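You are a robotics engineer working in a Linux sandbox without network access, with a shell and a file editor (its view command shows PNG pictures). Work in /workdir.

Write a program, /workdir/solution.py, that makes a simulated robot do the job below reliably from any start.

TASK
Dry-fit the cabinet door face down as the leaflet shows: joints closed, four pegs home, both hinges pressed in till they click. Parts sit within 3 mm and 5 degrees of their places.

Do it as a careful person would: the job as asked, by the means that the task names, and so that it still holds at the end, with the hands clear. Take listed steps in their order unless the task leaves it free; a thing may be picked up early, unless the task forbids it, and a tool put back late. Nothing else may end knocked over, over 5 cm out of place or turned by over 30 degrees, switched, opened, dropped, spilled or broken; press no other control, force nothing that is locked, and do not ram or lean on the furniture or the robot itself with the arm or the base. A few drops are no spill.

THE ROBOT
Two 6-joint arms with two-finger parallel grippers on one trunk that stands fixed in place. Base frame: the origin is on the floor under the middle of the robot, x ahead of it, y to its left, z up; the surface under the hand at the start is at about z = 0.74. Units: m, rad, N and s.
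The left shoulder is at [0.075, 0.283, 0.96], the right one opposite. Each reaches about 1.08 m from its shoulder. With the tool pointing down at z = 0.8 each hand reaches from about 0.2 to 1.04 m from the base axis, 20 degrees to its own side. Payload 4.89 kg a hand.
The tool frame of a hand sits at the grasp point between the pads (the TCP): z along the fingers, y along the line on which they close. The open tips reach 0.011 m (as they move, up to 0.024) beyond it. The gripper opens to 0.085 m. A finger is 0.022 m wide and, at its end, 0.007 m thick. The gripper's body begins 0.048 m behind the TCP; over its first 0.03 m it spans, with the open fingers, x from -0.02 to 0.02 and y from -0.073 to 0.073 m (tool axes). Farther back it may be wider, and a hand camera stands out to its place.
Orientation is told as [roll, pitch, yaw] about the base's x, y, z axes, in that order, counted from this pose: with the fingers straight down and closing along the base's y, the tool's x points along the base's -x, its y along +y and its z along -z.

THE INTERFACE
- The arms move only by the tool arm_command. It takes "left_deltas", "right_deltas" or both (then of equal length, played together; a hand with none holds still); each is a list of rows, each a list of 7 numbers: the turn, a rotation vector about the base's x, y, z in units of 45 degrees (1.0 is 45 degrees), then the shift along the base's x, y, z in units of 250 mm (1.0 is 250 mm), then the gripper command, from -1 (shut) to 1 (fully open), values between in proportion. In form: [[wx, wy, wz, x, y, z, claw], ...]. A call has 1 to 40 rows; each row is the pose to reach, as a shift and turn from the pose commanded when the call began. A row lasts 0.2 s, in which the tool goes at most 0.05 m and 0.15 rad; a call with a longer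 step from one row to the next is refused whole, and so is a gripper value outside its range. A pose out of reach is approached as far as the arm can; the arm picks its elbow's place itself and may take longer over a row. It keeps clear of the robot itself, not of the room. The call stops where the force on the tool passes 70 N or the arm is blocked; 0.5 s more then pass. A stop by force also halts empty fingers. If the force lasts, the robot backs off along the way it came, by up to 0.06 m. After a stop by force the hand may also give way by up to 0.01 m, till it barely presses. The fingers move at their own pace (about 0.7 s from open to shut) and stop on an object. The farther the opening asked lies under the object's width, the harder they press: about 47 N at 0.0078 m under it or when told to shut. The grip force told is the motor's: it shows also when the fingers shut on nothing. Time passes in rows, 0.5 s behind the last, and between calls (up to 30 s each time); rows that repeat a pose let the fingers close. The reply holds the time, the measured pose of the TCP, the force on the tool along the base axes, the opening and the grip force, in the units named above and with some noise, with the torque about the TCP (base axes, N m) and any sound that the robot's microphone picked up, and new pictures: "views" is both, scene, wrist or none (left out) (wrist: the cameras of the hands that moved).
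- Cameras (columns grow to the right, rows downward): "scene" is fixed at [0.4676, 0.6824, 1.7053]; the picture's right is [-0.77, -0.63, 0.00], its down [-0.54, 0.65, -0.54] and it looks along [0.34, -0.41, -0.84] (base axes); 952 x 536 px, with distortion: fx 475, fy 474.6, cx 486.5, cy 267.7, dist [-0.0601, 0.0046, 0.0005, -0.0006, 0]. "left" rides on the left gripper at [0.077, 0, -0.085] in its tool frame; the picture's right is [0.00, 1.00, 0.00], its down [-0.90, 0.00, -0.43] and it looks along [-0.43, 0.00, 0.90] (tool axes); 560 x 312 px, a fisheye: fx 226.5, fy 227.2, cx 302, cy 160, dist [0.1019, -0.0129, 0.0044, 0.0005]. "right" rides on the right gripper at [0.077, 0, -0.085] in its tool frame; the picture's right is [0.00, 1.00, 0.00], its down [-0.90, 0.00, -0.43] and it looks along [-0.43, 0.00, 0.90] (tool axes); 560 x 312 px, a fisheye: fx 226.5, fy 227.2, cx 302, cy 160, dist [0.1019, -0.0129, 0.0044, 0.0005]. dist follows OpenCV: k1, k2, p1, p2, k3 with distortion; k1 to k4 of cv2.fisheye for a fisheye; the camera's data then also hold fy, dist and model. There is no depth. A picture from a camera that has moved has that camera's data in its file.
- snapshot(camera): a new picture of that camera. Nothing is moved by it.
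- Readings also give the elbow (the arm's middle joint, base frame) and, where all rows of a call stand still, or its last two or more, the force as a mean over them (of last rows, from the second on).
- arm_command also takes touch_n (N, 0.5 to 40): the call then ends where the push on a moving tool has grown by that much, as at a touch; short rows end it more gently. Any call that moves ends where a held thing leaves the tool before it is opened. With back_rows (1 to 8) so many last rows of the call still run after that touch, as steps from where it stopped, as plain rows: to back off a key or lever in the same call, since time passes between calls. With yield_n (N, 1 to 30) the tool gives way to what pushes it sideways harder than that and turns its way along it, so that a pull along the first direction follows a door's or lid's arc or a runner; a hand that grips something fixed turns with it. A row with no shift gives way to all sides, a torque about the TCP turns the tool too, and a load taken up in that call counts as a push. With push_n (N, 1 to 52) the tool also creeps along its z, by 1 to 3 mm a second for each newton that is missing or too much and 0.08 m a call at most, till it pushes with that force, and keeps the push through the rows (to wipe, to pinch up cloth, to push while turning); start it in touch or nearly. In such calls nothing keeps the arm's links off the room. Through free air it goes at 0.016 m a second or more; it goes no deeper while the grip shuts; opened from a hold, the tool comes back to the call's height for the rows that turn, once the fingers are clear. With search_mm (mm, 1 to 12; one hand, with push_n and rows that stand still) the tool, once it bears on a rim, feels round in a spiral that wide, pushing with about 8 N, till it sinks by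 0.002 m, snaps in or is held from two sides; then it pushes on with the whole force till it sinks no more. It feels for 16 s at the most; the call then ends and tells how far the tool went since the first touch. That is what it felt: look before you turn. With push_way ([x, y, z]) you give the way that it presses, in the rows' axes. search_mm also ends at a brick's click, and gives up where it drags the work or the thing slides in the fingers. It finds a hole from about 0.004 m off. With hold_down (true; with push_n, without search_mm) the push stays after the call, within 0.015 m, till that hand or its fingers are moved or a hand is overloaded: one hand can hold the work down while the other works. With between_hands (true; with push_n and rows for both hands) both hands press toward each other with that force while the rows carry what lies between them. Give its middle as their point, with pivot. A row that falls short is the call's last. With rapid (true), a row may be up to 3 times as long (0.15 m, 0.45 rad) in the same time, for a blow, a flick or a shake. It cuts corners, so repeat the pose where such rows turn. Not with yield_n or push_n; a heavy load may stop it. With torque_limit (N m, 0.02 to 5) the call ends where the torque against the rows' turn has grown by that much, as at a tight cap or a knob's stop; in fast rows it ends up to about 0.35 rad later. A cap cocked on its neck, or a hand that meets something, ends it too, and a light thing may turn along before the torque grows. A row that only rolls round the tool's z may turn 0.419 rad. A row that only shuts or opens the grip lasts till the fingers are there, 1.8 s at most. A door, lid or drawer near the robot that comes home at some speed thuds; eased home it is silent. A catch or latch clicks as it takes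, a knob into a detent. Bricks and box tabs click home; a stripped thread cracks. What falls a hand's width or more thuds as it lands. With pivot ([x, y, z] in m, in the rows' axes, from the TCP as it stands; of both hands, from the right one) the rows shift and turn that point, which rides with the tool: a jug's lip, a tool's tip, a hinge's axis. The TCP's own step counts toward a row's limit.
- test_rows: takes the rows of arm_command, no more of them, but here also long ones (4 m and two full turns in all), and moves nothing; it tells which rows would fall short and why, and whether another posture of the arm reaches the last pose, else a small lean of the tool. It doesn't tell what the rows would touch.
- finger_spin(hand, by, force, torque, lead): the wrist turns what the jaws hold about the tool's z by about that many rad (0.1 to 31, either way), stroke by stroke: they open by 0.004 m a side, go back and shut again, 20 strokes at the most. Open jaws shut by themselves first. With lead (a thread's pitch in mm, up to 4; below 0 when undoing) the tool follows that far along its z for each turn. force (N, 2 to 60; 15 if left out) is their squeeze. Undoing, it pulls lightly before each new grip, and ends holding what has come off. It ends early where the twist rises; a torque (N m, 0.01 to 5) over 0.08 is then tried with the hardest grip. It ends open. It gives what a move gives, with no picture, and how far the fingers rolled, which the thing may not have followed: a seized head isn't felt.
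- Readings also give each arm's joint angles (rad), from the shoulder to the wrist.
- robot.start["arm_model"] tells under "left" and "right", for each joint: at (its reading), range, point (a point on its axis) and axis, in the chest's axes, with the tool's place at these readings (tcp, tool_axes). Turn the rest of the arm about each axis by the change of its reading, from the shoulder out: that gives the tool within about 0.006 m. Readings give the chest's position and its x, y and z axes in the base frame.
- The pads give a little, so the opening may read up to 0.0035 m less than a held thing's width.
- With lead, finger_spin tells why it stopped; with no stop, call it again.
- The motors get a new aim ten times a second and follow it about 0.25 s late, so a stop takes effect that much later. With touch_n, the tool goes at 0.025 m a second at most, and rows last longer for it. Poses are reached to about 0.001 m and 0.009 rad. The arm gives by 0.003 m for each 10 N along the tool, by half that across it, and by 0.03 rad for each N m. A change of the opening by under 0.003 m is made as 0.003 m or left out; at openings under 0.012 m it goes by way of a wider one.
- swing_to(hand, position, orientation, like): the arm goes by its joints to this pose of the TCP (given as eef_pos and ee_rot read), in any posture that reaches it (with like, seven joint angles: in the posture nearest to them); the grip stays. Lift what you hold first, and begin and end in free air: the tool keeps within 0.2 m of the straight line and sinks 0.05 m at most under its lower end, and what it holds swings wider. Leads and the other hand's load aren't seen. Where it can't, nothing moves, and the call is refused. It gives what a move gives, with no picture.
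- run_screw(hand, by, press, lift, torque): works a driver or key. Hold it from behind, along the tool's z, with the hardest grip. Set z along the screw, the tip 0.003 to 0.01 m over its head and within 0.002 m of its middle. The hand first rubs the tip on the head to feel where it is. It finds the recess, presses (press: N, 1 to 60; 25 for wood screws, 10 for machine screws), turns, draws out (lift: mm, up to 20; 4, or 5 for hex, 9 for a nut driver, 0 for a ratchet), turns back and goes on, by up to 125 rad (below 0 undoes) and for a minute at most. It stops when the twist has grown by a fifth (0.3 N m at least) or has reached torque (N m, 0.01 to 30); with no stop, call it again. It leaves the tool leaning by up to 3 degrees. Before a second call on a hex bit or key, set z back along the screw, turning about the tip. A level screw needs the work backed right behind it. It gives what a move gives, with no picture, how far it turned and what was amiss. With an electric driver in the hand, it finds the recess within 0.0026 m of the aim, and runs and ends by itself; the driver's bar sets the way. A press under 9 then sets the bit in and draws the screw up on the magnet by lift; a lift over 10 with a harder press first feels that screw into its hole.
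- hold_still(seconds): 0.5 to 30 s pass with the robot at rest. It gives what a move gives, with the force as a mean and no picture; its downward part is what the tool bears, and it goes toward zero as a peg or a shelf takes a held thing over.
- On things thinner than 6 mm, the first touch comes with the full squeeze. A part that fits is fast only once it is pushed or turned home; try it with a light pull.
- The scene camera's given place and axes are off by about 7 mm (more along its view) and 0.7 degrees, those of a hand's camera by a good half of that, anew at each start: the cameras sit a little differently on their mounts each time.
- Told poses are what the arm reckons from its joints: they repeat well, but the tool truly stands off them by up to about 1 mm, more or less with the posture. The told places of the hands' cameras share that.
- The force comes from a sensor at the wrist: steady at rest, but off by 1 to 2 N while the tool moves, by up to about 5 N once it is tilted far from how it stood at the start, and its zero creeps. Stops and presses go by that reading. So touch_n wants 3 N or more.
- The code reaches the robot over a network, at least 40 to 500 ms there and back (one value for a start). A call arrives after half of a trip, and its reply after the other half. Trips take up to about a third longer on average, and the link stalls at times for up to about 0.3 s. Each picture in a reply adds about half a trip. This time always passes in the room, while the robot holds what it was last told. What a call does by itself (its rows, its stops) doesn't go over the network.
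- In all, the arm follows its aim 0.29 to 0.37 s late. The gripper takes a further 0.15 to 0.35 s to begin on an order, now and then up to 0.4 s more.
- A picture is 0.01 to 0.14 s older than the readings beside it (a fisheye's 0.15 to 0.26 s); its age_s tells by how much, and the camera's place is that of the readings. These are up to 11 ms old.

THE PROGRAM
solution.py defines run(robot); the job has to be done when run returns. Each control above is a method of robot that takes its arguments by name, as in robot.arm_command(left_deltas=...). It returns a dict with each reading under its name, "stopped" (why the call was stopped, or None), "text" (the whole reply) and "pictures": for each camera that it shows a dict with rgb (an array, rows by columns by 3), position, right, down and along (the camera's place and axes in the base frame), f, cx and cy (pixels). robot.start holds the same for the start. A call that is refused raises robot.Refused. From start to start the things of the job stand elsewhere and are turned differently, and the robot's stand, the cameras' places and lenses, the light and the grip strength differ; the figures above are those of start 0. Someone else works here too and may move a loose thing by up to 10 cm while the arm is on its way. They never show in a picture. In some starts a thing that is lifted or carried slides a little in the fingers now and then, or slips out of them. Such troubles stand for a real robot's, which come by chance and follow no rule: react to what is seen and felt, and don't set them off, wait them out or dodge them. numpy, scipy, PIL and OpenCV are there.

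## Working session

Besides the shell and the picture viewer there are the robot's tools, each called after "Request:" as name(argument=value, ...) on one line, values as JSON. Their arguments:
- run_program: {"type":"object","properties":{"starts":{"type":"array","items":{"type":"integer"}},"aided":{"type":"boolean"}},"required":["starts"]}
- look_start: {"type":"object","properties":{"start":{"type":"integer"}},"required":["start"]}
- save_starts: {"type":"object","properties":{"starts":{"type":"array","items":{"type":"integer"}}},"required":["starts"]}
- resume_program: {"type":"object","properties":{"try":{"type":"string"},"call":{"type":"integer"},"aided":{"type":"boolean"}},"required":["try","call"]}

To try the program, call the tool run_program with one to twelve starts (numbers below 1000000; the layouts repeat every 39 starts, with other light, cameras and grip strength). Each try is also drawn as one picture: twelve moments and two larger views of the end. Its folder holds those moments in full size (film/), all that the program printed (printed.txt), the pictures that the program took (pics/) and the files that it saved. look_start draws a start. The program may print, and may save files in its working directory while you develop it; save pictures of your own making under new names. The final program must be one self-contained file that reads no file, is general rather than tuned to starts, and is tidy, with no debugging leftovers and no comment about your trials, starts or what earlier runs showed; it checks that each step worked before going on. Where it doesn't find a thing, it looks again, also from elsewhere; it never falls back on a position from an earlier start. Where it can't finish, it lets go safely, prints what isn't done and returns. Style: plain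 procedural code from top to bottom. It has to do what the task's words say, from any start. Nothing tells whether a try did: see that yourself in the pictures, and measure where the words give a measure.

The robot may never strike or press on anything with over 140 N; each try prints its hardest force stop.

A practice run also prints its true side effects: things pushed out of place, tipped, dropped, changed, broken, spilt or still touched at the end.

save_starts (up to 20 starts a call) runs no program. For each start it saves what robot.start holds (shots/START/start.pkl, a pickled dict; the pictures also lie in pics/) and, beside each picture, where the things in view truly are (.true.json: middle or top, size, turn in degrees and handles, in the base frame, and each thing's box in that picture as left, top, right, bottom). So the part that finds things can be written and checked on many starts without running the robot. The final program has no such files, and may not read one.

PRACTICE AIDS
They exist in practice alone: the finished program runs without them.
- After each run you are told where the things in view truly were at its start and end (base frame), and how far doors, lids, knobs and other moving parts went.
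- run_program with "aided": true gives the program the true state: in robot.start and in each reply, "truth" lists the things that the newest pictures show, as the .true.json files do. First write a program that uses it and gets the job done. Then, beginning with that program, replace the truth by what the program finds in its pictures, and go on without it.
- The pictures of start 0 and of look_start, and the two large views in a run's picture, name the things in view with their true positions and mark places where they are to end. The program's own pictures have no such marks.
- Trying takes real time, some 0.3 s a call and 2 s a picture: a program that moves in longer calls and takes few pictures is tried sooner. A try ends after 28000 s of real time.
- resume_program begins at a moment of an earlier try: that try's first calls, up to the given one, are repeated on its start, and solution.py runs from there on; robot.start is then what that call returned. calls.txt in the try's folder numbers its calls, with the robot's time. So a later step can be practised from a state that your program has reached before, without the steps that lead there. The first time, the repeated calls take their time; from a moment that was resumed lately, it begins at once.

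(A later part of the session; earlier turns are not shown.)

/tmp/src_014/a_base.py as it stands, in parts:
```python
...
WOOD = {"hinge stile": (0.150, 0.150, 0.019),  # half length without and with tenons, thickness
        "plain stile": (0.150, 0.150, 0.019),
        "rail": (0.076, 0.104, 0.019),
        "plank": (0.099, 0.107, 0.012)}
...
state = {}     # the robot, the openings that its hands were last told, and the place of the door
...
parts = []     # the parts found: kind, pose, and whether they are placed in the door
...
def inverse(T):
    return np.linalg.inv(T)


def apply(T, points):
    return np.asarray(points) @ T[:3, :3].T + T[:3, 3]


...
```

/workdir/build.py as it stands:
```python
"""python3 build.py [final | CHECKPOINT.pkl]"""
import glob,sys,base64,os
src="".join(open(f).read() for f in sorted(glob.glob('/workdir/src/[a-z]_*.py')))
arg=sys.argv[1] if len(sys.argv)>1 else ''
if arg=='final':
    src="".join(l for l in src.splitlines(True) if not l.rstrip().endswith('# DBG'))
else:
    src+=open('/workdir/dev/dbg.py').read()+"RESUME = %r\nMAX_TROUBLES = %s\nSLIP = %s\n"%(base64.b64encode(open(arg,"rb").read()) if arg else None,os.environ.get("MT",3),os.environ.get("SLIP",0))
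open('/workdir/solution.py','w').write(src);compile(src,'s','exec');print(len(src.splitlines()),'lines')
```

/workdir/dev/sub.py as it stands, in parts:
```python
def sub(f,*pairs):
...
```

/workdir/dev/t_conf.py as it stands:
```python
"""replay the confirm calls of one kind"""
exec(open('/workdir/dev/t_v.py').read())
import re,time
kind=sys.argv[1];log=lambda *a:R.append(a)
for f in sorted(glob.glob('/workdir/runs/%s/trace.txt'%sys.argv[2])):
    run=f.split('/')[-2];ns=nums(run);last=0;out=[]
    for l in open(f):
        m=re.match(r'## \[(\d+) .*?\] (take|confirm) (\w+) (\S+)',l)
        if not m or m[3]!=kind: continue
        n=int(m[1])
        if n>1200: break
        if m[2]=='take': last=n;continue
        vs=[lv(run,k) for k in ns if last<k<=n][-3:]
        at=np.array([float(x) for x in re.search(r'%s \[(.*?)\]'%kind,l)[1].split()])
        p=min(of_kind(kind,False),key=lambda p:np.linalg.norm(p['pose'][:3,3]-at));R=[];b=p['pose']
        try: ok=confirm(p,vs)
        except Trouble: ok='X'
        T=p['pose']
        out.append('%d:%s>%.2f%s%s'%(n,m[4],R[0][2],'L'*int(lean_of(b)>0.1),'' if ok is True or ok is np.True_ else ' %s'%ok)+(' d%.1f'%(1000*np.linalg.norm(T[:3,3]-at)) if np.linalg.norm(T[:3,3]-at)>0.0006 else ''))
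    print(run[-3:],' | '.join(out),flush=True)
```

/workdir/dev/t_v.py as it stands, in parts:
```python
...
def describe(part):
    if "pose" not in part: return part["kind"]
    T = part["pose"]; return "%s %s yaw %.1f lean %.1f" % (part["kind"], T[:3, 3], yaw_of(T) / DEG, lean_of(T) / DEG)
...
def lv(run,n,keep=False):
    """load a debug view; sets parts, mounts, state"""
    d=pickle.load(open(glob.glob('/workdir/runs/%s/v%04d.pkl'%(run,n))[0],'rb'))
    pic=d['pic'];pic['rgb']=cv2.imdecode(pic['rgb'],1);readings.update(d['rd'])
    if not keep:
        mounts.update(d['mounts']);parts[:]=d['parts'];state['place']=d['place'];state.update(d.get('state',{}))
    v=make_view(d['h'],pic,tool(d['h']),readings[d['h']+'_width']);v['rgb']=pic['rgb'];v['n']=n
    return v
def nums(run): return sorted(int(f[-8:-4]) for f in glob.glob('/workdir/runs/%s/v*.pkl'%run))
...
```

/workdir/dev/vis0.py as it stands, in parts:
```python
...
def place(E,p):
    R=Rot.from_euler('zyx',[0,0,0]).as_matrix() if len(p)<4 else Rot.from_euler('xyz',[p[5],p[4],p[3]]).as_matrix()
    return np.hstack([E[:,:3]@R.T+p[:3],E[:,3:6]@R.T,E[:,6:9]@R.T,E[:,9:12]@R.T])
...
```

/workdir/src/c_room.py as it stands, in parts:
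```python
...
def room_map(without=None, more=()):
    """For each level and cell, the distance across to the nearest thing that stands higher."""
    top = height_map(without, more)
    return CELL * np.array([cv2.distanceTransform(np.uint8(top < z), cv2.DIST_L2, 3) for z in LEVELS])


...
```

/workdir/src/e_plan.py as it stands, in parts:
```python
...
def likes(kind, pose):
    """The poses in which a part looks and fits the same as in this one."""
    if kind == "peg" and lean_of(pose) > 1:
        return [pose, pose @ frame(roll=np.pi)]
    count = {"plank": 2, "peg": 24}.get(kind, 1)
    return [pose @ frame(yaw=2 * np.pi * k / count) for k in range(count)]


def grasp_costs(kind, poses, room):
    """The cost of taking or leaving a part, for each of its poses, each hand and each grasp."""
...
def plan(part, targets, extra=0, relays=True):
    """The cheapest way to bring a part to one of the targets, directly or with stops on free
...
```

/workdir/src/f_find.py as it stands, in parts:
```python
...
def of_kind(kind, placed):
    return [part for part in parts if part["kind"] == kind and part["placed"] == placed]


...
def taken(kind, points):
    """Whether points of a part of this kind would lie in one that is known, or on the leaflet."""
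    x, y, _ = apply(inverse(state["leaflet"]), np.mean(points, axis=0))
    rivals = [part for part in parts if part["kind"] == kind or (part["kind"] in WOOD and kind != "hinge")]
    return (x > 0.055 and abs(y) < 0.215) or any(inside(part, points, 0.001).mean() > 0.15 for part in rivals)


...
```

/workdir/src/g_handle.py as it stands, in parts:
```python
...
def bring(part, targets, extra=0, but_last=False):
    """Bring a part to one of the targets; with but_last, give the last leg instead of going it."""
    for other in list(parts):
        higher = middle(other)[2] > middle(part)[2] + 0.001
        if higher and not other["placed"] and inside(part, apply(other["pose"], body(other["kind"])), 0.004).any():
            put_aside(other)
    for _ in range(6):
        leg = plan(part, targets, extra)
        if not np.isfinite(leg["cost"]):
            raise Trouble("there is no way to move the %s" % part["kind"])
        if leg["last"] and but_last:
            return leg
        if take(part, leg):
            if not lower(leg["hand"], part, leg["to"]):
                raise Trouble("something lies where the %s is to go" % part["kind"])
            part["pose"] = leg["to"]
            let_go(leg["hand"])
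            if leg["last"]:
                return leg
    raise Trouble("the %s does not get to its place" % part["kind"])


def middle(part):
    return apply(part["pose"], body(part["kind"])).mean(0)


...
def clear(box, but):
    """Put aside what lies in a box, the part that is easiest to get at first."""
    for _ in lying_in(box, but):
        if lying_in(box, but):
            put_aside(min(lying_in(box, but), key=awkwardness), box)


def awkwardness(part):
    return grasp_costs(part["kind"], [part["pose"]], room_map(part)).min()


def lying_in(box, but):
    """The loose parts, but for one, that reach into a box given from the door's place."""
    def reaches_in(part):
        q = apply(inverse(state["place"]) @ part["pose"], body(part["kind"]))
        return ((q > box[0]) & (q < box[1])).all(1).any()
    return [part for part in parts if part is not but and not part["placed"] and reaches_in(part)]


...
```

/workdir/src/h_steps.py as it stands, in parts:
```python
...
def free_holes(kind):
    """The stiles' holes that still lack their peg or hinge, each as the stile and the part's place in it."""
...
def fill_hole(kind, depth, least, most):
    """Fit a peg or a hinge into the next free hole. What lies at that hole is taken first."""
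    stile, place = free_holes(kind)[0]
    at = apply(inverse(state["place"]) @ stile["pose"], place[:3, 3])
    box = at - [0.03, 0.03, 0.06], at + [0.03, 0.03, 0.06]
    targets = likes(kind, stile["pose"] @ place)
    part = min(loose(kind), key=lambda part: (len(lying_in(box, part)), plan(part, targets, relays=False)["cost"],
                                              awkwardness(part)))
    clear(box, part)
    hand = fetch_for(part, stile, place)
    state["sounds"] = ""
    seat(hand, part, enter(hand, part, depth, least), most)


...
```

```bash
cd /workdir; export OMP_NUM_THREADS=1 OPENBLAS_NUM_THREADS=1
(timeout 550 python3 dev/t_conf.py hinge '014*' > /tmp/o0 2>&1 & timeout 550 python3 dev/t_conf.py hinge '012*' > /tmp/o1 2>&1; wait); cat /tmp/o0 /tmp/o1; grep -E "found hinge" runs/014_start107/trace.txt runs/014_start109/trace.txt -h -m2;  grep -E "confirm hinge" runs/014_start107/trace.txt -h -m2
```

```text
100 123:0.87>0.87L | 139:0.91>0.91L | 550:0.92>0.92L | 566:0.85>0.85L | 611:0.89>0.89L | 630:0.91>0.91 | 701:0.93>0.93L | 721:0.91>0.91 | 749:0.02>0.02L X d9.0
101 846:0.96>0.96L | 863:0.91>0.91L | 884:0.91>0.91 | 911:0.98>0.98L False | 918:0.95>0.95L | 940:0.93>0.93
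102 87:0.96>0.96L | 496:0.97>0.97L | 517:0.91>0.91 | 567:0.91>0.91 | 622:0.9>0.90L | 639:0.81>0.81L | 661:0.9>0.90 | 706:0.88>0.88L | 727:0.73>0.73L | 774:0.99>0.99L
103 53:0.93>0.93L | 145:0.96>0.96L
104 130:0.95>0.95L | 169:0.94>0.94L
105 551:0.95>0.95L | 596:0.81>0.81L | 618:0.89>0.89 | 643:0.99>0.99L False | 649:0.98>0.98L | 664:0.72>0.72L | 686:0.9>0.90
106 
107 87:0.92>0.92L | 512:0.95>0.95L | 527:0.92>0.92L | 612:0.9>0.90L | 632:0.91>0.91 | 657:0.87>0.87L | 677:0.91>0.91
108 523:0.78>0.78L | 567:0.8>0.80L | 583:0.7>0.70L | 602:0.9>0.90 | 627:0.86>0.86L | 642:0.79>0.79L | 693:0.93>0.93
109 88:0.97>0.97L
110 
111 116:0.94>0.94L
t85 521:0.9>0.91L | 566:0.91>0.92L | 584:0.78>0.90 d1.1 | 605:0.9>0.90L | 621:0.92>0.92L | 666:0.95>0.95L | 687:0.77>0.90 d1.4
t92 422:0.65>0.70L d5.6 | 429:0.61>0.70L d5.3 | 445:0.84>0.84L | 467:0.66>0.86 d0.8 | 493:0.95>0.98L False d0.8 | 500:0.99>0.99L | 515:0.84>0.84L | 537:0.67>0.91 d0.7
t93 554:0.92>0.92L | 570:0.84>0.85L | 589:0.84>0.91 d0.9 | 613:0.91>0.91L | 658:0.96>0.96L | 677:0.74>0.92 d1.2
t98 135:0.89>0.89L | 500:0.93>0.93L | 521:0.7>0.84 d1.1 | 545:0.84>0.84L | 560:0.77>0.79L | 582:0.72>0.93
## [48 90s] found hinge [0.9521 0.5706 0.76  ] yaw 59.6 lean 97.4
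## [48 90s] found hinge [0.8261 0.2755 0.761 ] yaw -109.7 lean 104.0
## [48 90s] found hinge [0.6341 0.2585 0.761 ] yaw 25.1 lean 104.0
## [48 90s] found hinge [0.8733 0.5872 0.7575] yaw 3.0 lean 106.1
## [87 198s] confirm hinge 0.92 hinge [0.8258 0.275  0.761 ] yaw -109.5 lean 104.0 moved [-0.3 -0.5  0. ] 0.12deg
## [512 1039s] confirm hinge 0.95 hinge [0.7207 0.6554 0.752 ] yaw 29.9 lean 104.0 moved [0.4 0.6 0. ] 0.37deg
```

```bash
cd /workdir; cp -r src /tmp/src_015; MT=10 SLIP=0.014 python3 build.py
```

```text
1882 lines
```

Request:
run_program(starts=[120,121,122,123,124,125,126,127])

```text
start 120: the program ran to its end; ended at 1436 s after 686 calls; force stops 0; side effects: none; picture: runs/015_start120/film.png
truly, at the start (base frame, m): plain stile middle [0.846, -0.237, 0.758], turned 180.0 degrees; grooved rail middle [0.715, -0.053, 0.758], turned -70.0 degrees; grooved rail middle [0.743, -0.163, 0.758], turned -84.0 degrees; beadboard plank middle [0.735, 0.345, 0.755], turned 0.0 degrees; beadboard plank middle [0.735, 0.43, 0.755], turned 0.0 degrees; beadboard plank middle [0.735, 0.515, 0.755], turned 0.0 degrees; walnut peg middle [0.9, -0.07, 0.769], turned -90.0 degrees; walnut peg middle [0.9, -0.11, 0.769], turned -90.0 degrees; walnut peg middle [0.9, -0.15, 0.769], turned -90.0 degrees; walnut peg middle [0.9, -0.19, 0.769], turned -90.0 degrees; cup hinge middle [0.817, 0.245, 0.761], turned -24.0 degrees; cup hinge middle [0.91, 0.518, 0.761], turned 171.0 degrees; door parts board middle [0.775, 0.13, 0.751], turned -90.0 degrees
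truly, at the end (base frame, m): plain stile middle [0.697, 0.129, 0.758], turned 90.0 degrees; grooved rail middle [0.798, 0.005, 0.758], turned 90.0 degrees; grooved rail middle [0.798, 0.255, 0.758], turned -90.0 degrees; beadboard plank middle [0.849, 0.129, 0.761], turned 90.0 degrees; beadboard plank middle [0.799, 0.129, 0.761], turned 90.0 degrees; beadboard plank middle [0.749, 0.13, 0.761], turned -90.0 degrees; walnut peg middle [0.886, 0.255, 0.772], turned -76.0 degrees; walnut peg middle [0.886, 0.005, 0.772], turned -59.0 degrees; walnut peg middle [0.71, 0.254, 0.772], turned -45.0 degrees; walnut peg middle [0.71, 0.004, 0.772], turned -75.0 degrees; cup hinge middle [0.902, 0.06, 0.795], turned -90.0 degrees; cup hinge middle [0.902, 0.2, 0.795], turned -90.0 degrees
Setback: a part slipped out of the left hand
Setback: a part slipped out of the left hand
Setback: a part slipped out of the left hand

start 121: the program ran to its end; ended at 1376 s after 683 calls; force stops 0; side effects: none; picture: runs/015_start121/film.png
truly, at the start (base frame, m): plain stile middle [0.759, -0.161, 0.758], turned 173.0 degrees; grooved rail middle [0.634, 0.188, 0.758], turned 161.0 degrees; grooved rail middle [0.735, -0.07, 0.758], turned 90.0 degrees; beadboard plank middle [0.828, 0.19, 0.755], turned -93.0 degrees; beadboard plank middle [0.715, 0.501, 0.755], turned 20.0 degrees; beadboard plank middle [0.72, 0.66, 0.755], turned 167.0 degrees; walnut peg middle [0.9, 0.03, 0.769], turned -90.0 degrees; walnut peg middle [0.9, -0.01, 0.769], turned -90.0 degrees; walnut peg middle [0.9, -0.05, 0.769], turned -90.0 degrees; walnut peg middle [0.9, -0.09, 0.769], turned -90.0 degrees; cup hinge middle [0.81, 0.363, 0.761], turned 88.0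 degrees; cup hinge middle [0.713, 0.346, 0.761], turned -41.0 degrees; door parts board middle [0.775, 0.23, 0.751], turned -90.0 degrees; hinge stile middle [0.9, 0.23, 0.758], turned -90.0 degrees
truly, at the end (base frame, m): plain stile middle [0.698, 0.229, 0.758], turned 90.0 degrees; grooved rail middle [0.799, 0.105, 0.758], turned 90.0 degrees; grooved rail middle [0.799, 0.354, 0.758], turned -90.0 degrees; beadboard plank middle [0.85, 0.23, 0.761], turned -90.0 degrees; beadboard plank middle [0.8, 0.23, 0.761], turned 90.0 degrees; beadboard plank middle [0.75, 0.23, 0.761], turned 90.0 degrees; walnut peg middle [0.887, 0.105, 0.772], turned -75.0 degrees; walnut peg middle [0.887, 0.355, 0.772], turned -75.0 degrees; walnut peg middle [0.711, 0.354, 0.772], turned -74.0 degrees; walnut peg middle [0.711, 0.104, 0.772], turned -60.0 degrees; cup hinge middle [0.903, 0.159, 0.795], turned -90.0 degrees; cup hinge middle [0.903, 0.299, 0.795], turned -90.0 degrees
Setback: a part slipped out of the left hand
Setback: a part slipped out of the left hand

start 122: the program ran to its end; ended at 1991 s after 898 calls; force stops 0; side effects: none; picture: runs/015_start122/film.png
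truly, at the start (base frame, m): plain stile middle [0.775, -0.205, 0.758], turned 0.0 degrees; grooved rail middle [0.69, 0.037, 0.758], turned -15.0 degrees; grooved rail middle [0.735, -0.12, 0.758], turned 90.0 degrees; beadboard plank middle [0.735, 0.395, 0.755], turned 0.0 degrees; beadboard plank middle [0.735, 0.48, 0.755], turned 0.0 degrees; beadboard plank middle [0.797, 0.632, 0.754], turned -77.0 degrees; walnut peg middle [0.9, -0.02, 0.769], turned -90.0 degrees; walnut peg middle [0.9, -0.06, 0.769], turned -90.0 degrees; walnut peg middle [0.9, -0.1, 0.769], turned -90.0 degrees; walnut peg middle [0.9, -0.14, 0.769], turned -90.0 degrees; cup hinge middle [0.824, 0.174, 0.761], turned 66.0 degrees; cup hinge middle [0.946, 0.457, 0.757], turned 50.0 degrees; door parts board middle [0.775, 0.18, 0.751], turned -90.0 degrees
truly, at the end (base frame, m): plain stile middle [0.698, 0.179, 0.758], turned 90.0 degrees; grooved rail middle [0.799, 0.055, 0.758], turned 90.0 degrees; grooved rail middle [0.799, 0.305, 0.758], turned -90.0 degrees; beadboard plank middle [0.85, 0.179, 0.761], turned 90.0 degrees; beadboard plank middle [0.8, 0.179, 0.761], turned 90.0 degrees; beadboard plank middle [0.75, 0.18, 0.761], turned -90.0 degrees; walnut peg middle [0.887, 0.056, 0.772], turned -105.0 degrees; walnut peg middle [0.886, 0.306, 0.772], turned -75.0 degrees; walnut peg middle [0.816, -0.024, 0.753], turned 77.0 degrees; walnut peg middle [0.711, 0.305, 0.772], turned -45.0 degrees; cup hinge middle [0.77, -0.057, 0.761], turned -90.0 degrees; cup hinge middle [0.946, 0.457, 0.757], turned 50.0 degrees
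Setback: a part slipped out of the right hand
Setback: a part slipped out of the right hand
Setback: there is no way to move the peg
Setback: there is no way to move the peg
Setback: a peg is not where it was
Setback: there is no way to move the peg
Setback: there is no way to move the peg
Setback: there is no way to move the peg
Not done: door, peg, hinge

start 123: the program ran to its end; ended at 1690 s after 784 calls; force stops 0; side effects: none; picture: runs/015_start123/film.png
truly, at the start (base frame, m): plain stile middle [0.858, -0.28, 0.758], turned 171.0 degrees; grooved rail middle [0.659, -0.002, 0.758], turned -141.0 degrees; grooved rail middle [0.735, -0.17, 0.758], turned 90.0 degrees; beadboard plank middle [0.733, 0.27, 0.755], turned -179.0 degrees; beadboard plank middle [0.743, 0.388, 0.755], turned 14.0 degrees; beadboard plank middle [0.733, 0.578, 0.755], turned -114.0 degrees; walnut peg middle [0.9, -0.07, 0.769], turned -90.0 degrees; walnut peg middle [0.9, -0.11, 0.769], turned -90.0 degrees; walnut peg middle [0.9, -0.15, 0.769], turned -90.0 degrees; walnut peg middle [0.9, -0.19, 0.769], turned -90.0 degrees; cup hinge middle [0.934, 0.392, 0.757], turned -73.0 degrees; cup hinge middle [0.97, 0.51, 0.757], turned 114.0 degrees; door parts board middle [0.775, 0.13, 0.751], turned -90.0 degrees
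truly, at the end (base frame, m): plain stile middle [0.698, 0.129, 0.758], turned 90.0 degrees; grooved rail middle [0.799, 0.004, 0.758], turned 90.0 degrees; grooved rail middle [0.799, 0.254, 0.758], turned -90.0 degrees; beadboard plank middle [0.85, 0.129, 0.761], turned -90.0 degrees; beadboard plank middle [0.8, 0.13, 0.761], turned 90.0 degrees; beadboard plank middle [0.75, 0.129, 0.761], turned 90.0 degrees; walnut peg middle [0.886, 0.254, 0.772], turned -75.0 degrees; walnut peg middle [0.887, 0.004, 0.772], turned -59.0 degrees; walnut peg middle [0.711, 0.253, 0.772], turned -45.0 degrees; walnut peg middle [0.712, 0.003, 0.772], turned -75.0 degrees; cup hinge middle [0.903, 0.059, 0.795], turned -90.0 degrees; cup hinge middle [0.903, 0.199, 0.795], turned -90.0 degrees
Setback: a finger met something beside the plank
Setback: a part slipped out of the left hand
Setback: a part slipped out of the left hand
Setback: a part slipped out of the left hand
Setback: a part slipped out of the left hand

start 124: the program ran to its end; ended at 1674 s after 834 calls; force stops 0; side effects: none; picture: runs/015_start124/film.png
truly, at the start (base frame, m): plain stile middle [0.77, -0.282, 0.758], turned -178.0 degrees; grooved rail middle [0.69, -0.046, 0.758], turned 60.0 degrees; grooved rail middle [0.735, -0.17, 0.758], turned 90.0 degrees; beadboard plank middle [0.728, 0.251, 0.755], turned 35.0 degrees; beadboard plank middle [0.735, 0.43, 0.755], turned 0.0 degrees; beadboard plank middle [0.735, 0.515, 0.755], turned 0.0 degrees; walnut peg middle [0.9, -0.07, 0.769], turned -90.0 degrees; walnut peg middle [0.9, -0.11, 0.769], turned -90.0 degrees; walnut peg middle [0.9, -0.15, 0.769], turned -90.0 degrees; walnut peg middle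 [0.9, -0.19, 0.769], turned -90.0 degrees; cup hinge middle [0.963, 0.423, 0.756], turned 175.0 degrees; cup hinge middle [0.907, 0.515, 0.761], turned 38.0 degrees; door parts board middle [0.775, 0.13, 0.751], turned -90.0 degrees
truly, at the end (base frame, m): plain stile middle [0.698, 0.13, 0.758], turned 90.0 degrees; grooved rail middle [0.799, 0.004, 0.758], turned 90.0 degrees; grooved rail middle [0.799, 0.254, 0.758], turned -90.0 degrees; beadboard plank middle [0.75, 0.129, 0.761], turned -90.0 degrees; beadboard plank middle [0.85, 0.129, 0.761], turned 90.0 degrees; beadboard plank middle [0.8, 0.129, 0.761], turned -90.0 degrees; walnut peg middle [0.886, 0.004, 0.772], turned -89.0 degrees; walnut peg middle [0.711, 0.005, 0.772], turned -78.0 degrees; walnut peg middle [0.887, 0.254, 0.772], turned -90.0 degrees; walnut peg middle [0.712, 0.255, 0.772], turned -60.0 degrees; cup hinge middle [0.903, 0.199, 0.795], turned -90.0 degrees; cup hinge middle [0.903, 0.059, 0.795], turned -90.0 degrees
Setback: the left hand does not hold the plank
Setback: a part slipped out of the right hand
Setback: a part slipped out of the right hand
Setback: a part slipped out of the left hand
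Setback: a part slipped out of the left hand

start 125: the program ran to its end; ended at 1695 s after 775 calls; force stops 0; side effects: none; picture: runs/015_start125/film.png
truly, at the start (base frame, m): plain stile middle [0.855, -0.302, 0.758], turned 12.0 degrees; grooved rail middle [0.759, 0.005, 0.758], turned 12.0 degrees; grooved rail middle [0.735, -0.17, 0.758], turned 90.0 degrees; beadboard plank middle [0.69, 0.247, 0.755], turned -45.0 degrees; beadboard plank middle [0.94, 0.422, 0.755], turned 3.0 degrees; beadboard plank middle [0.73, 0.54, 0.755], turned 179.0 degrees; walnut peg middle [0.9, -0.07, 0.769], turned -90.0 degrees; walnut peg middle [0.9, -0.11, 0.769], turned -90.0 degrees; walnut peg middle [0.9, -0.15, 0.769], turned -90.0 degrees; walnut peg middle [0.9, -0.19, 0.769], turned -90.0 degrees; cup hinge middle [0.82, 0.262, 0.761], turned -91.0 degrees; cup hinge middle [0.899, 0.559, 0.761], turned 109.0 degrees; door parts board middle [0.775, 0.13, 0.751], turned -90.0 degrees; hinge stile middle [0.9, 0.13, 0.758], turned -90.0 degrees
truly, at the end (base frame, m): plain stile middle [0.698, 0.128, 0.758], turned 90.0 degrees; grooved rail middle [0.799, 0.004, 0.758], turned 90.0 degrees; grooved rail middle [0.799, 0.254, 0.758], turned -90.0 degrees; beadboard plank middle [0.75, 0.129, 0.761], turned 90.0 degrees; beadboard plank middle [0.85, 0.129, 0.761], turned 90.0 degrees; beadboard plank middle [0.8, 0.129, 0.761], turned 90.0 degrees; walnut peg middle [0.887, 0.004, 0.772], turned -59.0 degrees; walnut peg middle [0.887, 0.254, 0.772], turned -31.0 degrees; walnut peg middle [0.711, 0.253, 0.772], turned -45.0 degrees; walnut peg middle [0.711, 0.003, 0.772], turned -76.0 degrees; cup hinge middle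 [0.903, 0.059, 0.795], turned -90.0 degrees; cup hinge middle [0.903, 0.199, 0.795], turned -90.0 degrees
Setback: a part slipped out of the left hand
Setback: a finger met something beside the plain stile
Setback: a part slipped out of the right hand
Setback: a part slipped out of the left hand
Setback: a part slipped out of the left hand

start 126: the program ran to its end; ended at 2258 s after 1090 calls; force stops 0; side effects: none; picture: runs/015_start126/film.png
truly, at the start (base frame, m): plain stile middle [0.775, -0.255, 0.758], turned 0.0 degrees; grooved rail middle [0.772, -0.019, 0.758], turned -31.0 degrees; grooved rail middle [0.735, -0.17, 0.758], turned 90.0 degrees; beadboard plank middle [0.669, 0.284, 0.755], turned -131.0 degrees; beadboard plank middle [0.735, 0.43, 0.755], turned 0.0 degrees; beadboard plank middle [0.682, 0.548, 0.755], turned 18.0 degrees; walnut peg middle [0.9, -0.07, 0.769], turned -90.0 degrees; walnut peg middle [0.9, -0.11, 0.769], turned -90.0 degrees; walnut peg middle [0.9, -0.15, 0.769], turned -90.0 degrees; walnut peg middle [0.9, -0.19, 0.769], turned -90.0 degrees; cup hinge middle [0.825, 0.234, 0.761], turned 66.0 degrees; cup hinge middle [0.903, 0.535, 0.761], turned -98.0 degrees; door parts board middle [0.775, 0.13, 0.751], turned -90.0 degrees
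truly, at the end (base frame, m): plain stile middle [0.698, 0.129, 0.758], turned 90.0 degrees; grooved rail middle [0.799, 0.004, 0.758], turned 90.0 degrees; grooved rail middle [0.799, 0.254, 0.758], turned -90.0 degrees; beadboard plank middle [0.75, 0.129, 0.761], turned 90.0 degrees; beadboard plank middle [0.85, 0.13, 0.761], turned 90.0 degrees; beadboard plank middle [0.8, 0.13, 0.761], turned 90.0 degrees; walnut peg middle [0.887, 0.004, 0.772], turned -60.0 degrees; walnut peg middle [0.887, 0.254, 0.772], turned -91.0 degrees; walnut peg middle [0.711, 0.005, 0.772], turned -45.0 degrees; walnut peg middle [0.711, 0.254, 0.772], turned -60.0 degrees; cup hinge middle [0.902, 0.386, 0.761], turned -150.0 degrees; cup hinge middle [0.903, 0.535, 0.761], turned -98.0 degrees
Setback: a part slipped out of the right hand
Setback: a part slipped out of the right hand
Setback: no peg is to be seen
Setback: no peg is to be seen
Setback: no peg is to be seen
Setback: a peg is not where it was
Setback: a peg is not where it was
Setback: no peg is to be seen
Setback: a peg is not where it was
Not done: door, peg, hinge

start 127: the program ran to its end; ended at 1224 s after 576 calls; force stops 0; side effects: none; picture: runs/015_start127/film.png
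truly, at the start (base frame, m): plain stile middle [0.838, -0.307, 0.758], turned -177.0 degrees; grooved rail middle [0.653, 0.055, 0.758], turned -29.0 degrees; grooved rail middle [0.735, -0.22, 0.758], turned 90.0 degrees; beadboard plank middle [0.735, 0.295, 0.755], turned 0.0 degrees; beadboard plank middle [0.735, 0.38, 0.755], turned 0.0 degrees; beadboard plank middle [0.735, 0.465, 0.755], turned 0.0 degrees; walnut peg middle [0.9, -0.12, 0.769], turned -90.0 degrees; walnut peg middle [0.9, -0.16, 0.769], turned -90.0 degrees; walnut peg middle [0.9, -0.2, 0.769], turned -90.0 degrees; walnut peg middle [0.9, -0.24, 0.769], turned -90.0 degrees; cup hinge middle [0.901, 0.32, 0.788], turned -90.0 degrees; cup hinge middle [0.774, 0.216, 0.761], turned -30.0 degrees; door parts board middle [0.775, 0.08, 0.751], turned -90.0 degrees; hinge stile middle [0.9, 0.08, 0.758], turned -90.0 degrees
truly, at the end (base frame, m): plain stile middle [0.698, 0.079, 0.758], turned 90.0 degrees; grooved rail middle [0.799, -0.046, 0.758], turned 90.0 degrees; grooved rail middle [0.799, 0.204, 0.758], turned -90.0 degrees; beadboard plank middle [0.85, 0.08, 0.761], turned 90.0 degrees; beadboard plank middle [0.8, 0.079, 0.761], turned 90.0 degrees; beadboard plank middle [0.75, 0.079, 0.761], turned 90.0 degrees; walnut peg middle [0.887, -0.046, 0.772], turned -60.0 degrees; walnut peg middle [0.886, 0.205, 0.772], turned 155.0 degrees; walnut peg middle [0.711, 0.204, 0.772], turned -45.0 degrees; walnut peg middle [0.711, -0.046, 0.772], turned 90.0 degrees; cup hinge middle [0.903, 0.009, 0.795], turned -90.0 degrees; cup hinge middle [0.902, 0.149, 0.795], turned -90.0 degrees; cabinet hinge middle [0.682, 0.892, 0.835], turned 179.0 degrees
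Setback: a part slipped out of the left hand
```

```bash
cd /workdir/runs; for s in 122 126; do echo "=== $s"; grep -E "TROUBLE|INJECT|found [0-9.]+ peg|confirm peg|take peg|candidates peg" 015_start$s/trace.txt | awk -F'[][ ]' '$3>400' | cut -c4-170 | head -34; done; for s in 123 124 125; do echo "== $s"; grep -B7 -E "TROUBLE (a finger|the left hand does)" 015_start$s/trace.txt | cut -c1-170; done
```

```text
=== 122
[405 824s] take peg [ 0.9002 -0.1406  0.769 ] yaw 14.5 lean 0.0 right cost 2.7 tool [ 0.895 -0.142  0.801] [  0. -20.  15.] -> [0.707 0.301 0.804] [  0. -20.  45.] Tru
[411 833s] confirm peg 0.8 peg [ 0.8997 -0.1404  0.769 ] yaw 14.9 lean 0.0 moved [-0.4  0.2 -0. ] 0.32deg
[418 847s] INJECT peg 0 1
[419 848s] TROUBLE a part slipped out of the right hand
[447 891s] candidates peg [(0.85), (0.85), (0.67), (0.4), (0.38), (0.37), (0.37)]
[447 891s] found 0.67 peg [ 0.8152 -0.0245  0.753 ] yaw 171.7 lean 90.0
[474 953s] candidates peg [(0.87), (0.87), (0.72), (0.35), (0.43), (0.42), (0.3)]
[474 953s] found 0.72 peg [ 0.8175 -0.0254  0.753 ] yaw -7.9 lean 90.0
[500 1013s] candidates peg [(0.89), (0.89), (0.74), (0.54), (0.34), (0.34), (0.33)]
[500 1013s] found 0.74 peg [ 0.817  -0.0258  0.753 ] yaw 172.0 lean 90.0
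[500 1013s] found 0.54 peg [ 0.7876 -0.0504  0.7786] yaw 70.2 lean 28.1
[507 1053s] TROUBLE there is no way to move the peg
[534 1096s] candidates peg [(0.85), (0.85), (0.75), (0.27), (0.35), (0.25), (0.25)]
[534 1096s] found 0.75 peg [ 0.8159 -0.0253  0.753 ] yaw 170.9 lean 90.0
[560 1157s] candidates peg [(0.88), (0.88), (0.76), (0.64), (0.56), (0.43), (0.31)]
[560 1157s] found 0.76 peg [ 0.8148 -0.0251  0.753 ] yaw 170.9 lean 90.0
[560 1157s] found 0.56 peg [ 0.7877 -0.0483  0.7753] yaw 72.7 lean 29.8
[567 1198s] TROUBLE there is no way to move the peg
[594 1243s] candidates peg [(0.77), (0.77), (0.71), (0.69), (0.41), (0.28), (0.27)]
[594 1243s] found 0.71 peg [ 0.8185 -0.0264  0.753 ] yaw -9.2 lean 90.0
[620 1303s] candidates peg [(0.88), (0.88), (0.73), (0.48), (0.35), (0.35), (0.29)]
[620 1303s] found 0.73 peg [ 0.8154 -0.0259  0.753 ] yaw -8.3 lean 90.0
[620 1303s] found 0.48 peg [ 0.7663 -0.0457  0.7691] yaw 3.6 lean 20.7
[631 1350s] take peg [ 0.7663 -0.0457  0.7691] yaw 77.6 lean 20.7 left cost 11.7 tool [ 0.762 -0.025  0.794] [-25.  37.  62.] -> [0.69  0.31  0.796] [ -0.  45. 165.] T
[637 1360s] confirm peg 0.31 peg [ 0.7695 -0.0431  0.7668] yaw 71.8 lean 40.7 moved [ 3.1  2.6 -2.3] -1.43deg
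[637 1360s] TROUBLE a peg is not where it was
[664 1399s] candidates peg [(0.87), (0.87), (0.71), (0.39), (0.27), (0.27), (0.25)]
[664 1399s] found 0.71 peg [ 0.8169 -0.0263  0.753 ] yaw 172.9 lean 90.0
[690 1464s] candidates peg [(0.87), (0.87), (0.81), (0.34), (0.34), (0.29), (0.28)]
[690 1464s] found 0.81 peg [ 0.8169 -0.0256  0.753 ] yaw 168.8 lean 90.0
[716 1527s] candidates peg [(0.87), (0.87), (0.81), (0.33), (0.33), (0.32), (0.32)]
[716 1527s] found 0.81 peg [ 0.8167 -0.0252  0.753 ] yaw 168.2 lean 90.0
[716 1527s] found 0.43 peg [ 0.7736 -0.0444  0.769 ] yaw -0.0 lean 0.0
[723 1568s] TROUBLE there is no way to move the peg
=== 126
[406 799s] TROUBLE a part slipped out of the right hand
[434 839s] candidates peg [(0.69), (0.79), (0.68), (0.43), (0.32), (0.31), (0.25)]
[434 839s] found 0.69 peg [ 0.9004 -0.1909  0.769 ] yaw -0.2 lean 0.0
[434 839s] found 0.79 peg [ 0.7332 -0.1262  0.753 ] yaw 134.3 lean 90.0
[446 889s] take peg [ 0.9004 -0.1909  0.769 ] yaw 14.8 lean 0.0 right cost 2.0 tool [ 0.898 -0.192  0.8  ] [ -0. -10.  15.] -> [0.71  0.252 0.803] [ -0. -10.  45.] Tru
[452 898s] confirm peg 0.82 peg [ 0.8999 -0.1909  0.769 ] yaw 15.1 lean 0.0 moved [-0.5  0.1 -0. ] 0.31deg
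[485 960s] take peg [ 0.7332 -0.1262  0.753 ] yaw -45.7 lean 90.0 right cost 7.5 tool [ 0.716 -0.109  0.775] [  0.  45. 134.] -> [ 0.692 -0.007  0.796] [ -0. -45.  30.
[491 970s] confirm peg 0.87 peg [ 0.7326 -0.1248  0.753 ] yaw -41.5 lean 90.0 moved [-0.7  1.3  0. ] 4.21deg
[502 989s] INJECT peg 0 3
[503 991s] TROUBLE a part slipped out of the right hand
[531 1029s] candidates peg [(0.76), (0.76), (0.32), (0.21), (0.31), (0.21), (0.21)]
[557 1090s] candidates peg [(0.8), (0.8), (0.46), (0.26), (0.26), (0.26), (0.33)]
[583 1151s] candidates peg [(0.79), (0.78), (0.49), (0.39), (0.26), (0.24), (0.3)]
[590 1187s] TROUBLE no peg is to be seen
[617 1223s] candidates peg [(0.73), (0.72), (0.43), (0.22), (0.22), (0.32), (0.31)]
[643 1283s] candidates peg [(0.8), (0.8), (0.45), (0.27), (0.27), (0.36), (0.25)]
[669 1340s] candidates peg [(0.82), (0.82), (0.45), (0.28), (0.28), (0.24), (0.31)]
[676 1377s] TROUBLE no peg is to be seen
[703 1413s] candidates peg [(0.74), (0.73), (0.42), (0.33), (0.31), (0.28), (0.27)]
[729 1475s] candidates peg [(0.82), (0.82), (0.45), (0.25), (0.32), (0.28), (0.27)]
[755 1536s] candidates peg [(0.79), (0.79), (0.46), (0.26), (0.36), (0.25), (0.29)]
[762 1574s] TROUBLE no peg is to be seen
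[789 1610s] candidates peg [(0.76), (0.76), (0.34), (0.21), (0.21), (0.29), (0.25)]
[815 1666s] candidates peg [(0.79), (0.79), (0.47), (0.28), (0.38), (0.27), (0.24)]
[815 1666s] found 0.47 peg [0.9105 0.5348 0.7933] yaw 7.4 lean 47.0
[826 1708s] take peg [0.9105 0.5348 0.7933] yaw 7.4 lean 47.0 left cost 0.9 tool [0.889 0.532 0.813] [ -0. -47.   7.] -> [0.712 0.004 0.801] [  0.  -0. 180.] True
[832 1716s] confirm peg 0.55 peg [0.9062 0.5302 0.784 ] yaw -30.7 lean 62.6 moved [-4.3 -4.6 -9.3] -37.80deg
[836 1725s] take peg [0.9062 0.5302 0.784 ] yaw -30.7 lean 62.6 left cost 7.9 tool [0.896 0.536 0.815] [  0.  18. 149.] -> [0.692 0.015 0.796] [ -0. -45. -30.] True
[843 1736s] confirm peg 0.39 peg [0.9205 0.5293 0.7824] yaw -37.6 lean 39.4 moved [14.3 -0.9 -1.6] -22.95deg
[843 1736s] TROUBLE a peg is not where it was
[870 1774s] candidates peg [(0.77), (0.76), (0.44), (0.37), (0.33), (0.23), (0.31)]
[896 1832s] candidates peg [(0.8), (0.79), (0.27), (0.27), (0.27), (0.34), (0.29)]
[896 1832s] found 0.43 peg [0.911  0.5358 0.7943] yaw -4.4 lean 41.8
[907 1873s] take peg [0.911  0.5358 0.7943] yaw -4.4 lean 41.8 left cost 0.9 tool [0.891 0.537 0.816] [ -0. -42.  -4.] -> [0.711 0.004 0.801] [  0.  -0. 180.] True
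== 123
## [80 190s] gap rail [[-0.7, -0.7], [-0.4, -0.3]] door [0.1 0.2 0. ] 0.10deg
## [80 190s] take plank [0.7332 0.2697 0.761 ] yaw -88.8 lean 0.0 left cost 1.2 tool [0.733 0.27  0.772] [ 0. -0.  1.] -> [ 0.72  -0.091  0.772] [  0.   0. 180.] True
81 193.3 l n=6  e=[-0.4  0.6 -0.3] p=[0.7354, 0.1453, 0.862] r=[0.004, 0.0, 0.017] F=[0.0, 0.8, 0.1] w=0.0634  
83 195.8 l n=5  e=[ 0.2  0.8 -0.3] p=[0.7334, 0.2705, 0.862] r=[0.0, -0.002, 0.019] F=[0.2, 1.0, 0.6] w=0.0634  
## [84 196s] confirm plank 0.98 plank [0.7331 0.2701 0.761 ] yaw -88.9 lean 0.0 moved [-0.1  0.4  0. ] -0.04deg
85 197.9 l n=3  e=[0.3 0.2 0. ] p=[0.7334, 0.2703, 0.8003] r=[0.0, -0.002, 0.019] F=[-0.2, -0.1, 0.2] w=0.0634  
86 200.4 l n=8 {'touch_n': 7} e=[0. 0. 0.] p=[0.7336, 0.2702, 0.7793] r=[-0.003, -0.002, 0.019] F=[0.3, 1.8, 2.4] w=0.0634 stopped in row 8 (left hand): the force on the 
## [86 200s] TROUBLE a finger met something beside the plank
== 124
## [136 291s] take plank [0.736  0.4303 0.761 ] yaw -89.9 lean 0.0 left cost 0.6 tool [0.736 0.43  0.772] [ 0. -0.  0.] -> [0.661 0.129 0.772] [ 0.  0. 90.] True
137 293.6 l n=5  e=[ 0.3 -0.1  0.7] p=[0.7364, 0.3052, 0.863] r=[0.0, -0.002, 0.002] F=[0.7, 0.7, 0.3] w=0.0632  
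139 295.7 l n=5  e=[-0.1 -0.5  0.7] p=[0.7359, 0.4298, 0.863] r=[0.0, -0.002, 0.002] F=[0.8, 0.4, -0.4] w=0.0632  
## [140 296s] confirm plank 0.98 plank [0.7358 0.4303 0.761 ] yaw -89.9 lean 0.0 moved [-0.2 -0.   0. ] 0.00deg
141 297.3 l n=3  e=[ 0.3 -0.4  0.7] p=[0.7361, 0.4299, 0.801] r=[0.0, 0.0, 0.002] F=[0.2, 0.1, 0.2] w=0.0632  
142 299.5 l n=7 {'touch_n': 7} e=[ 0.7 -0.5  0.5] p=[0.7365, 0.4298, 0.7728] r=[0.0, -0.002, 0.002] F=[0.6, 0.6, 0.2] w=0.0632  
143 301.9 l n=2  e=[ 0.7 -0.5  0.9] p=[0.7365, 0.4298, 0.7732] r=[0.0, -0.002, 0.002] F=[0.7, 0.0, 1.1] w=0.0000  
## [143 302s] TROUBLE the left hand does not hold the plank
== 125
## [317 732s] remeasure rail 0.96 83 moved [ 0.2  0.2 -0. ] -0.05deg
## [317 732s] remeasure rail 0.99 83 moved [-0.   0.3  0. ] 0.12deg
## [317 732s] confirm plain stile 1.0 plain stile [0.6509 0.1297 0.768 ] yaw -179.8 lean 0.0 moved [ 0.7  0.8 -0. ] 0.18deg
## [317 732s] rail ends apart 249.5 [array([-190.4, -124.6,    0. ]), array([-190.6,  124.9,    0. ])]
318 737.0 l n=16  e=[ 0.3  0.1 -0.3] p=[0.6512, 0.1298, 0.8438] r=[0.005, 0.0, -1.567] F=[-0.2, -0.7, 0.8] w=0.0629  
319 738.4 l n=2  e=[-0.1 -0.3 -0.3] p=[0.6508, 0.1294, 0.8018] r=[0.005, 0.002, -1.567] F=[-1.1, -0.4, 1.2] w=0.0629  
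320 740.8 l n=8 {'touch_n': 7} e=[0. 0. 0.] p=[0.6514, 0.1297, 0.7855] r=[0.003, 0.0, -1.567] F=[0.1, -0.6, 1.7] w=0.0631 stopped in row 8 (left hand): the force on the t
## [320 741s] TROUBLE a finger met something beside the plain stile
```

```bash
cd /workdir; cat > /tmp/t1.py <<'E'
exec(open('/workdir/dev/t_v.py').read())
run='015_start122'
n=[k for k in nums(run) if 500<k<=507][-1];lv(run,n)
for p in parts: print(describe(p),p['placed'])
peg=of_kind('peg',False)[0]
parts[:]=[p for p in parts if p['placed'] or p['kind']!='peg' or p is peg]
for st,pl in free_holes('peg'):
    leg=plan(peg,likes('peg',st['pose']@pl));print((st['pose']@pl)[:3,3],leg['cost'],leg['hand'],leg['last'],leg['to'][:3,3])
c=grasp_costs('peg',likes('peg',peg['pose']),room_map(peg));print(c.min(0).round(1))
E
python3 /tmp/t1.py
```

```text
hinge stile [0.9    0.1805 0.768 ] yaw 0.2 lean 0.0 True
plain stile [0.6982 0.1799 0.768 ] yaw 180.0 lean 0.0 True
rail [0.7987 0.3052 0.768 ] yaw 90.2 lean 0.0 True
rail [0.7994 0.0552 0.768 ] yaw -89.8 lean 0.0 True
plank [0.85   0.1803 0.7676] yaw 0.2 lean 0.0 True
plank [0.8    0.1802 0.7676] yaw 0.2 lean 0.0 True
plank [0.75   0.18   0.7676] yaw 0.2 lean 0.0 True
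peg [0.8874 0.0554 0.772 ] yaw -29.8 lean 0.0 True
peg [0.8867 0.3054 0.772 ] yaw -14.8 lean 0.0 True
hinge [0.9473 0.4571 0.7583] yaw 141.1 lean 114.5 False
hinge [ 0.7707 -0.0565  0.761 ] yaw -0.6 lean 104.0 False
peg [ 0.817  -0.0258  0.753 ] yaw 172.0 lean 90.0 False
peg [ 0.7876 -0.0504  0.7786] yaw 70.2 lean 28.1 False
[0.7112 0.3049 0.772 ] 10.622639404494787 right False [ 0.7033 -0.1089  0.753 ]
[0.7112 0.0549 0.772 ] 10.386179985697886 right False [ 0.72   -0.1937  0.753 ]
[[inf inf inf inf inf inf inf inf inf inf inf inf inf inf inf inf 5.2 5.  5.  7.2 inf inf inf inf inf inf inf inf inf inf 4.9 inf inf 2.1 inf 4.5 5.2 5.  5.  7.2]
 [inf inf inf inf inf inf inf inf inf inf 4.5 inf inf 0.9 inf 4.5 5.1 4.9 4.9 7.2 inf inf inf inf inf inf inf inf inf inf 4.5 inf inf 0.9 inf 4.5 5.1 4.9 4.9 7.2]]
```

```bash
cd /workdir; cat > /tmp/e1.py <<'E'
exec(open('/workdir/dev/sub.py').read())
sub('f_find.py',
('part["kind"] == kind or (part["kind"] in WOOD and kind != "hinge")]','part["kind"] == kind or (part["kind"] in WOOD and kind in WOOD)]'))
sub('g_handle.py',
('''    for _ in range(6):
        leg = plan(part, targets, extra)
        if not np.isfinite(leg["cost"]):
''','''    box = around(middle(part), 0.07)
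    if np.isinf(awkwardness(part)) and any(np.isfinite(awkwardness(other)) for other in lying_in(box, part)):
        clear(box, part)
    for _ in range(6):
        leg = plan(part, targets, extra)
        if np.isinf(leg["cost"]):
            state["missed"].append((part["kind"], part["pose"][:3, 3]))
'''),
('''def lying_in(''','''def around(point, by):
    at = apply(inverse(state["place"]), point)
    return at - [by, by, 0.06], at + [by, by, 0.06]


def lying_in('''))
sub('h_steps.py',
('''    at = apply(inverse(state["place"]) @ stile["pose"], place[:3, 3])
    box = at - [0.03, 0.03, 0.06], at + [0.03, 0.03, 0.06]
''','''    box = around(apply(stile["pose"], place[:3, 3]), 0.03)
'''))
E
python3 /tmp/e1.py; cd runs; grep -E "TROUBLE|INJECT|confirm|take |candidates (plank|rail|plain)|found (plank|rail|plain)" 014_start110/trace.txt | awk -F'[][ ]' '$3>240 && $3<425' | cut -c4-170 | head -40
```

```text
[244 605s] confirm plank 0.99 plank [0.7561 0.5178 0.7626] yaw 31.1 lean 3.0 moved [-0.7  0.1  1.6] 0.11deg
[256 632s] confirm plank 0.96 plank [0.6604 0.1294 0.761 ] yaw -0.2 lean 0.0 moved [ 0.5 -0.1  0. ] -0.19deg
[278 686s] take plank [0.6854 0.6902 0.752 ] yaw 89.9 lean 0.0 left cost 0.9 tool [0.685 0.69  0.763] [  0.   0. 180.] -> [0.66  0.13  0.772] [ 0.  0. 90.] True
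[283 698s] confirm plank 0.99 plank [0.6852 0.6902 0.752 ] yaw 89.8 lean 0.0 moved [-0.1  0.   0. ] -0.07deg
[287 707s] INJECT plank 13 16
[288 711s] TROUBLE a part slipped out of the left hand
[315 757s] candidates plain stile [(1.0), (0.65), (0.54), (0.43)]
[315 757s] found plain stile [ 0.775  -0.2558  0.768 ] yaw 89.9 lean 0.0
[315 757s] candidates plank [(0.65), (0.44), (0.4), (0.35)]
[341 832s] candidates plain stile [(1.0), (0.65), (0.56), (0.41)]
[341 832s] found plain stile [ 0.7752 -0.2559  0.768 ] yaw 89.9 lean 0.0
[341 832s] candidates plank [(0.7), (0.47), (0.38), (0.37)]
[368 909s] candidates plain stile [(1.0), (0.64), (0.56), (0.42)]
[368 909s] found plain stile [ 0.7751 -0.2559  0.768 ] yaw 89.9 lean 0.0
[368 909s] candidates plank [(0.67), (0.43), (0.35), (0.28)]
[368 909s] TROUBLE no plank is to be seen
[396 987s] candidates plain stile [(1.0), (0.64), (0.54), (0.37)]
[396 987s] found plain stile [ 0.7754 -0.2558  0.768 ] yaw 90.0 lean 0.0
[396 987s] candidates plank [(0.41), (0.4), (0.37), (0.35)]
[422 1063s] candidates plain stile [(1.0), (0.64), (0.56), (0.39)]
[422 1063s] found plain stile [ 0.7754 -0.2556  0.768 ] yaw 90.0 lean 0.0
[422 1063s] candidates plank [(0.69), (0.68), (0.38), (0.38)]
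```

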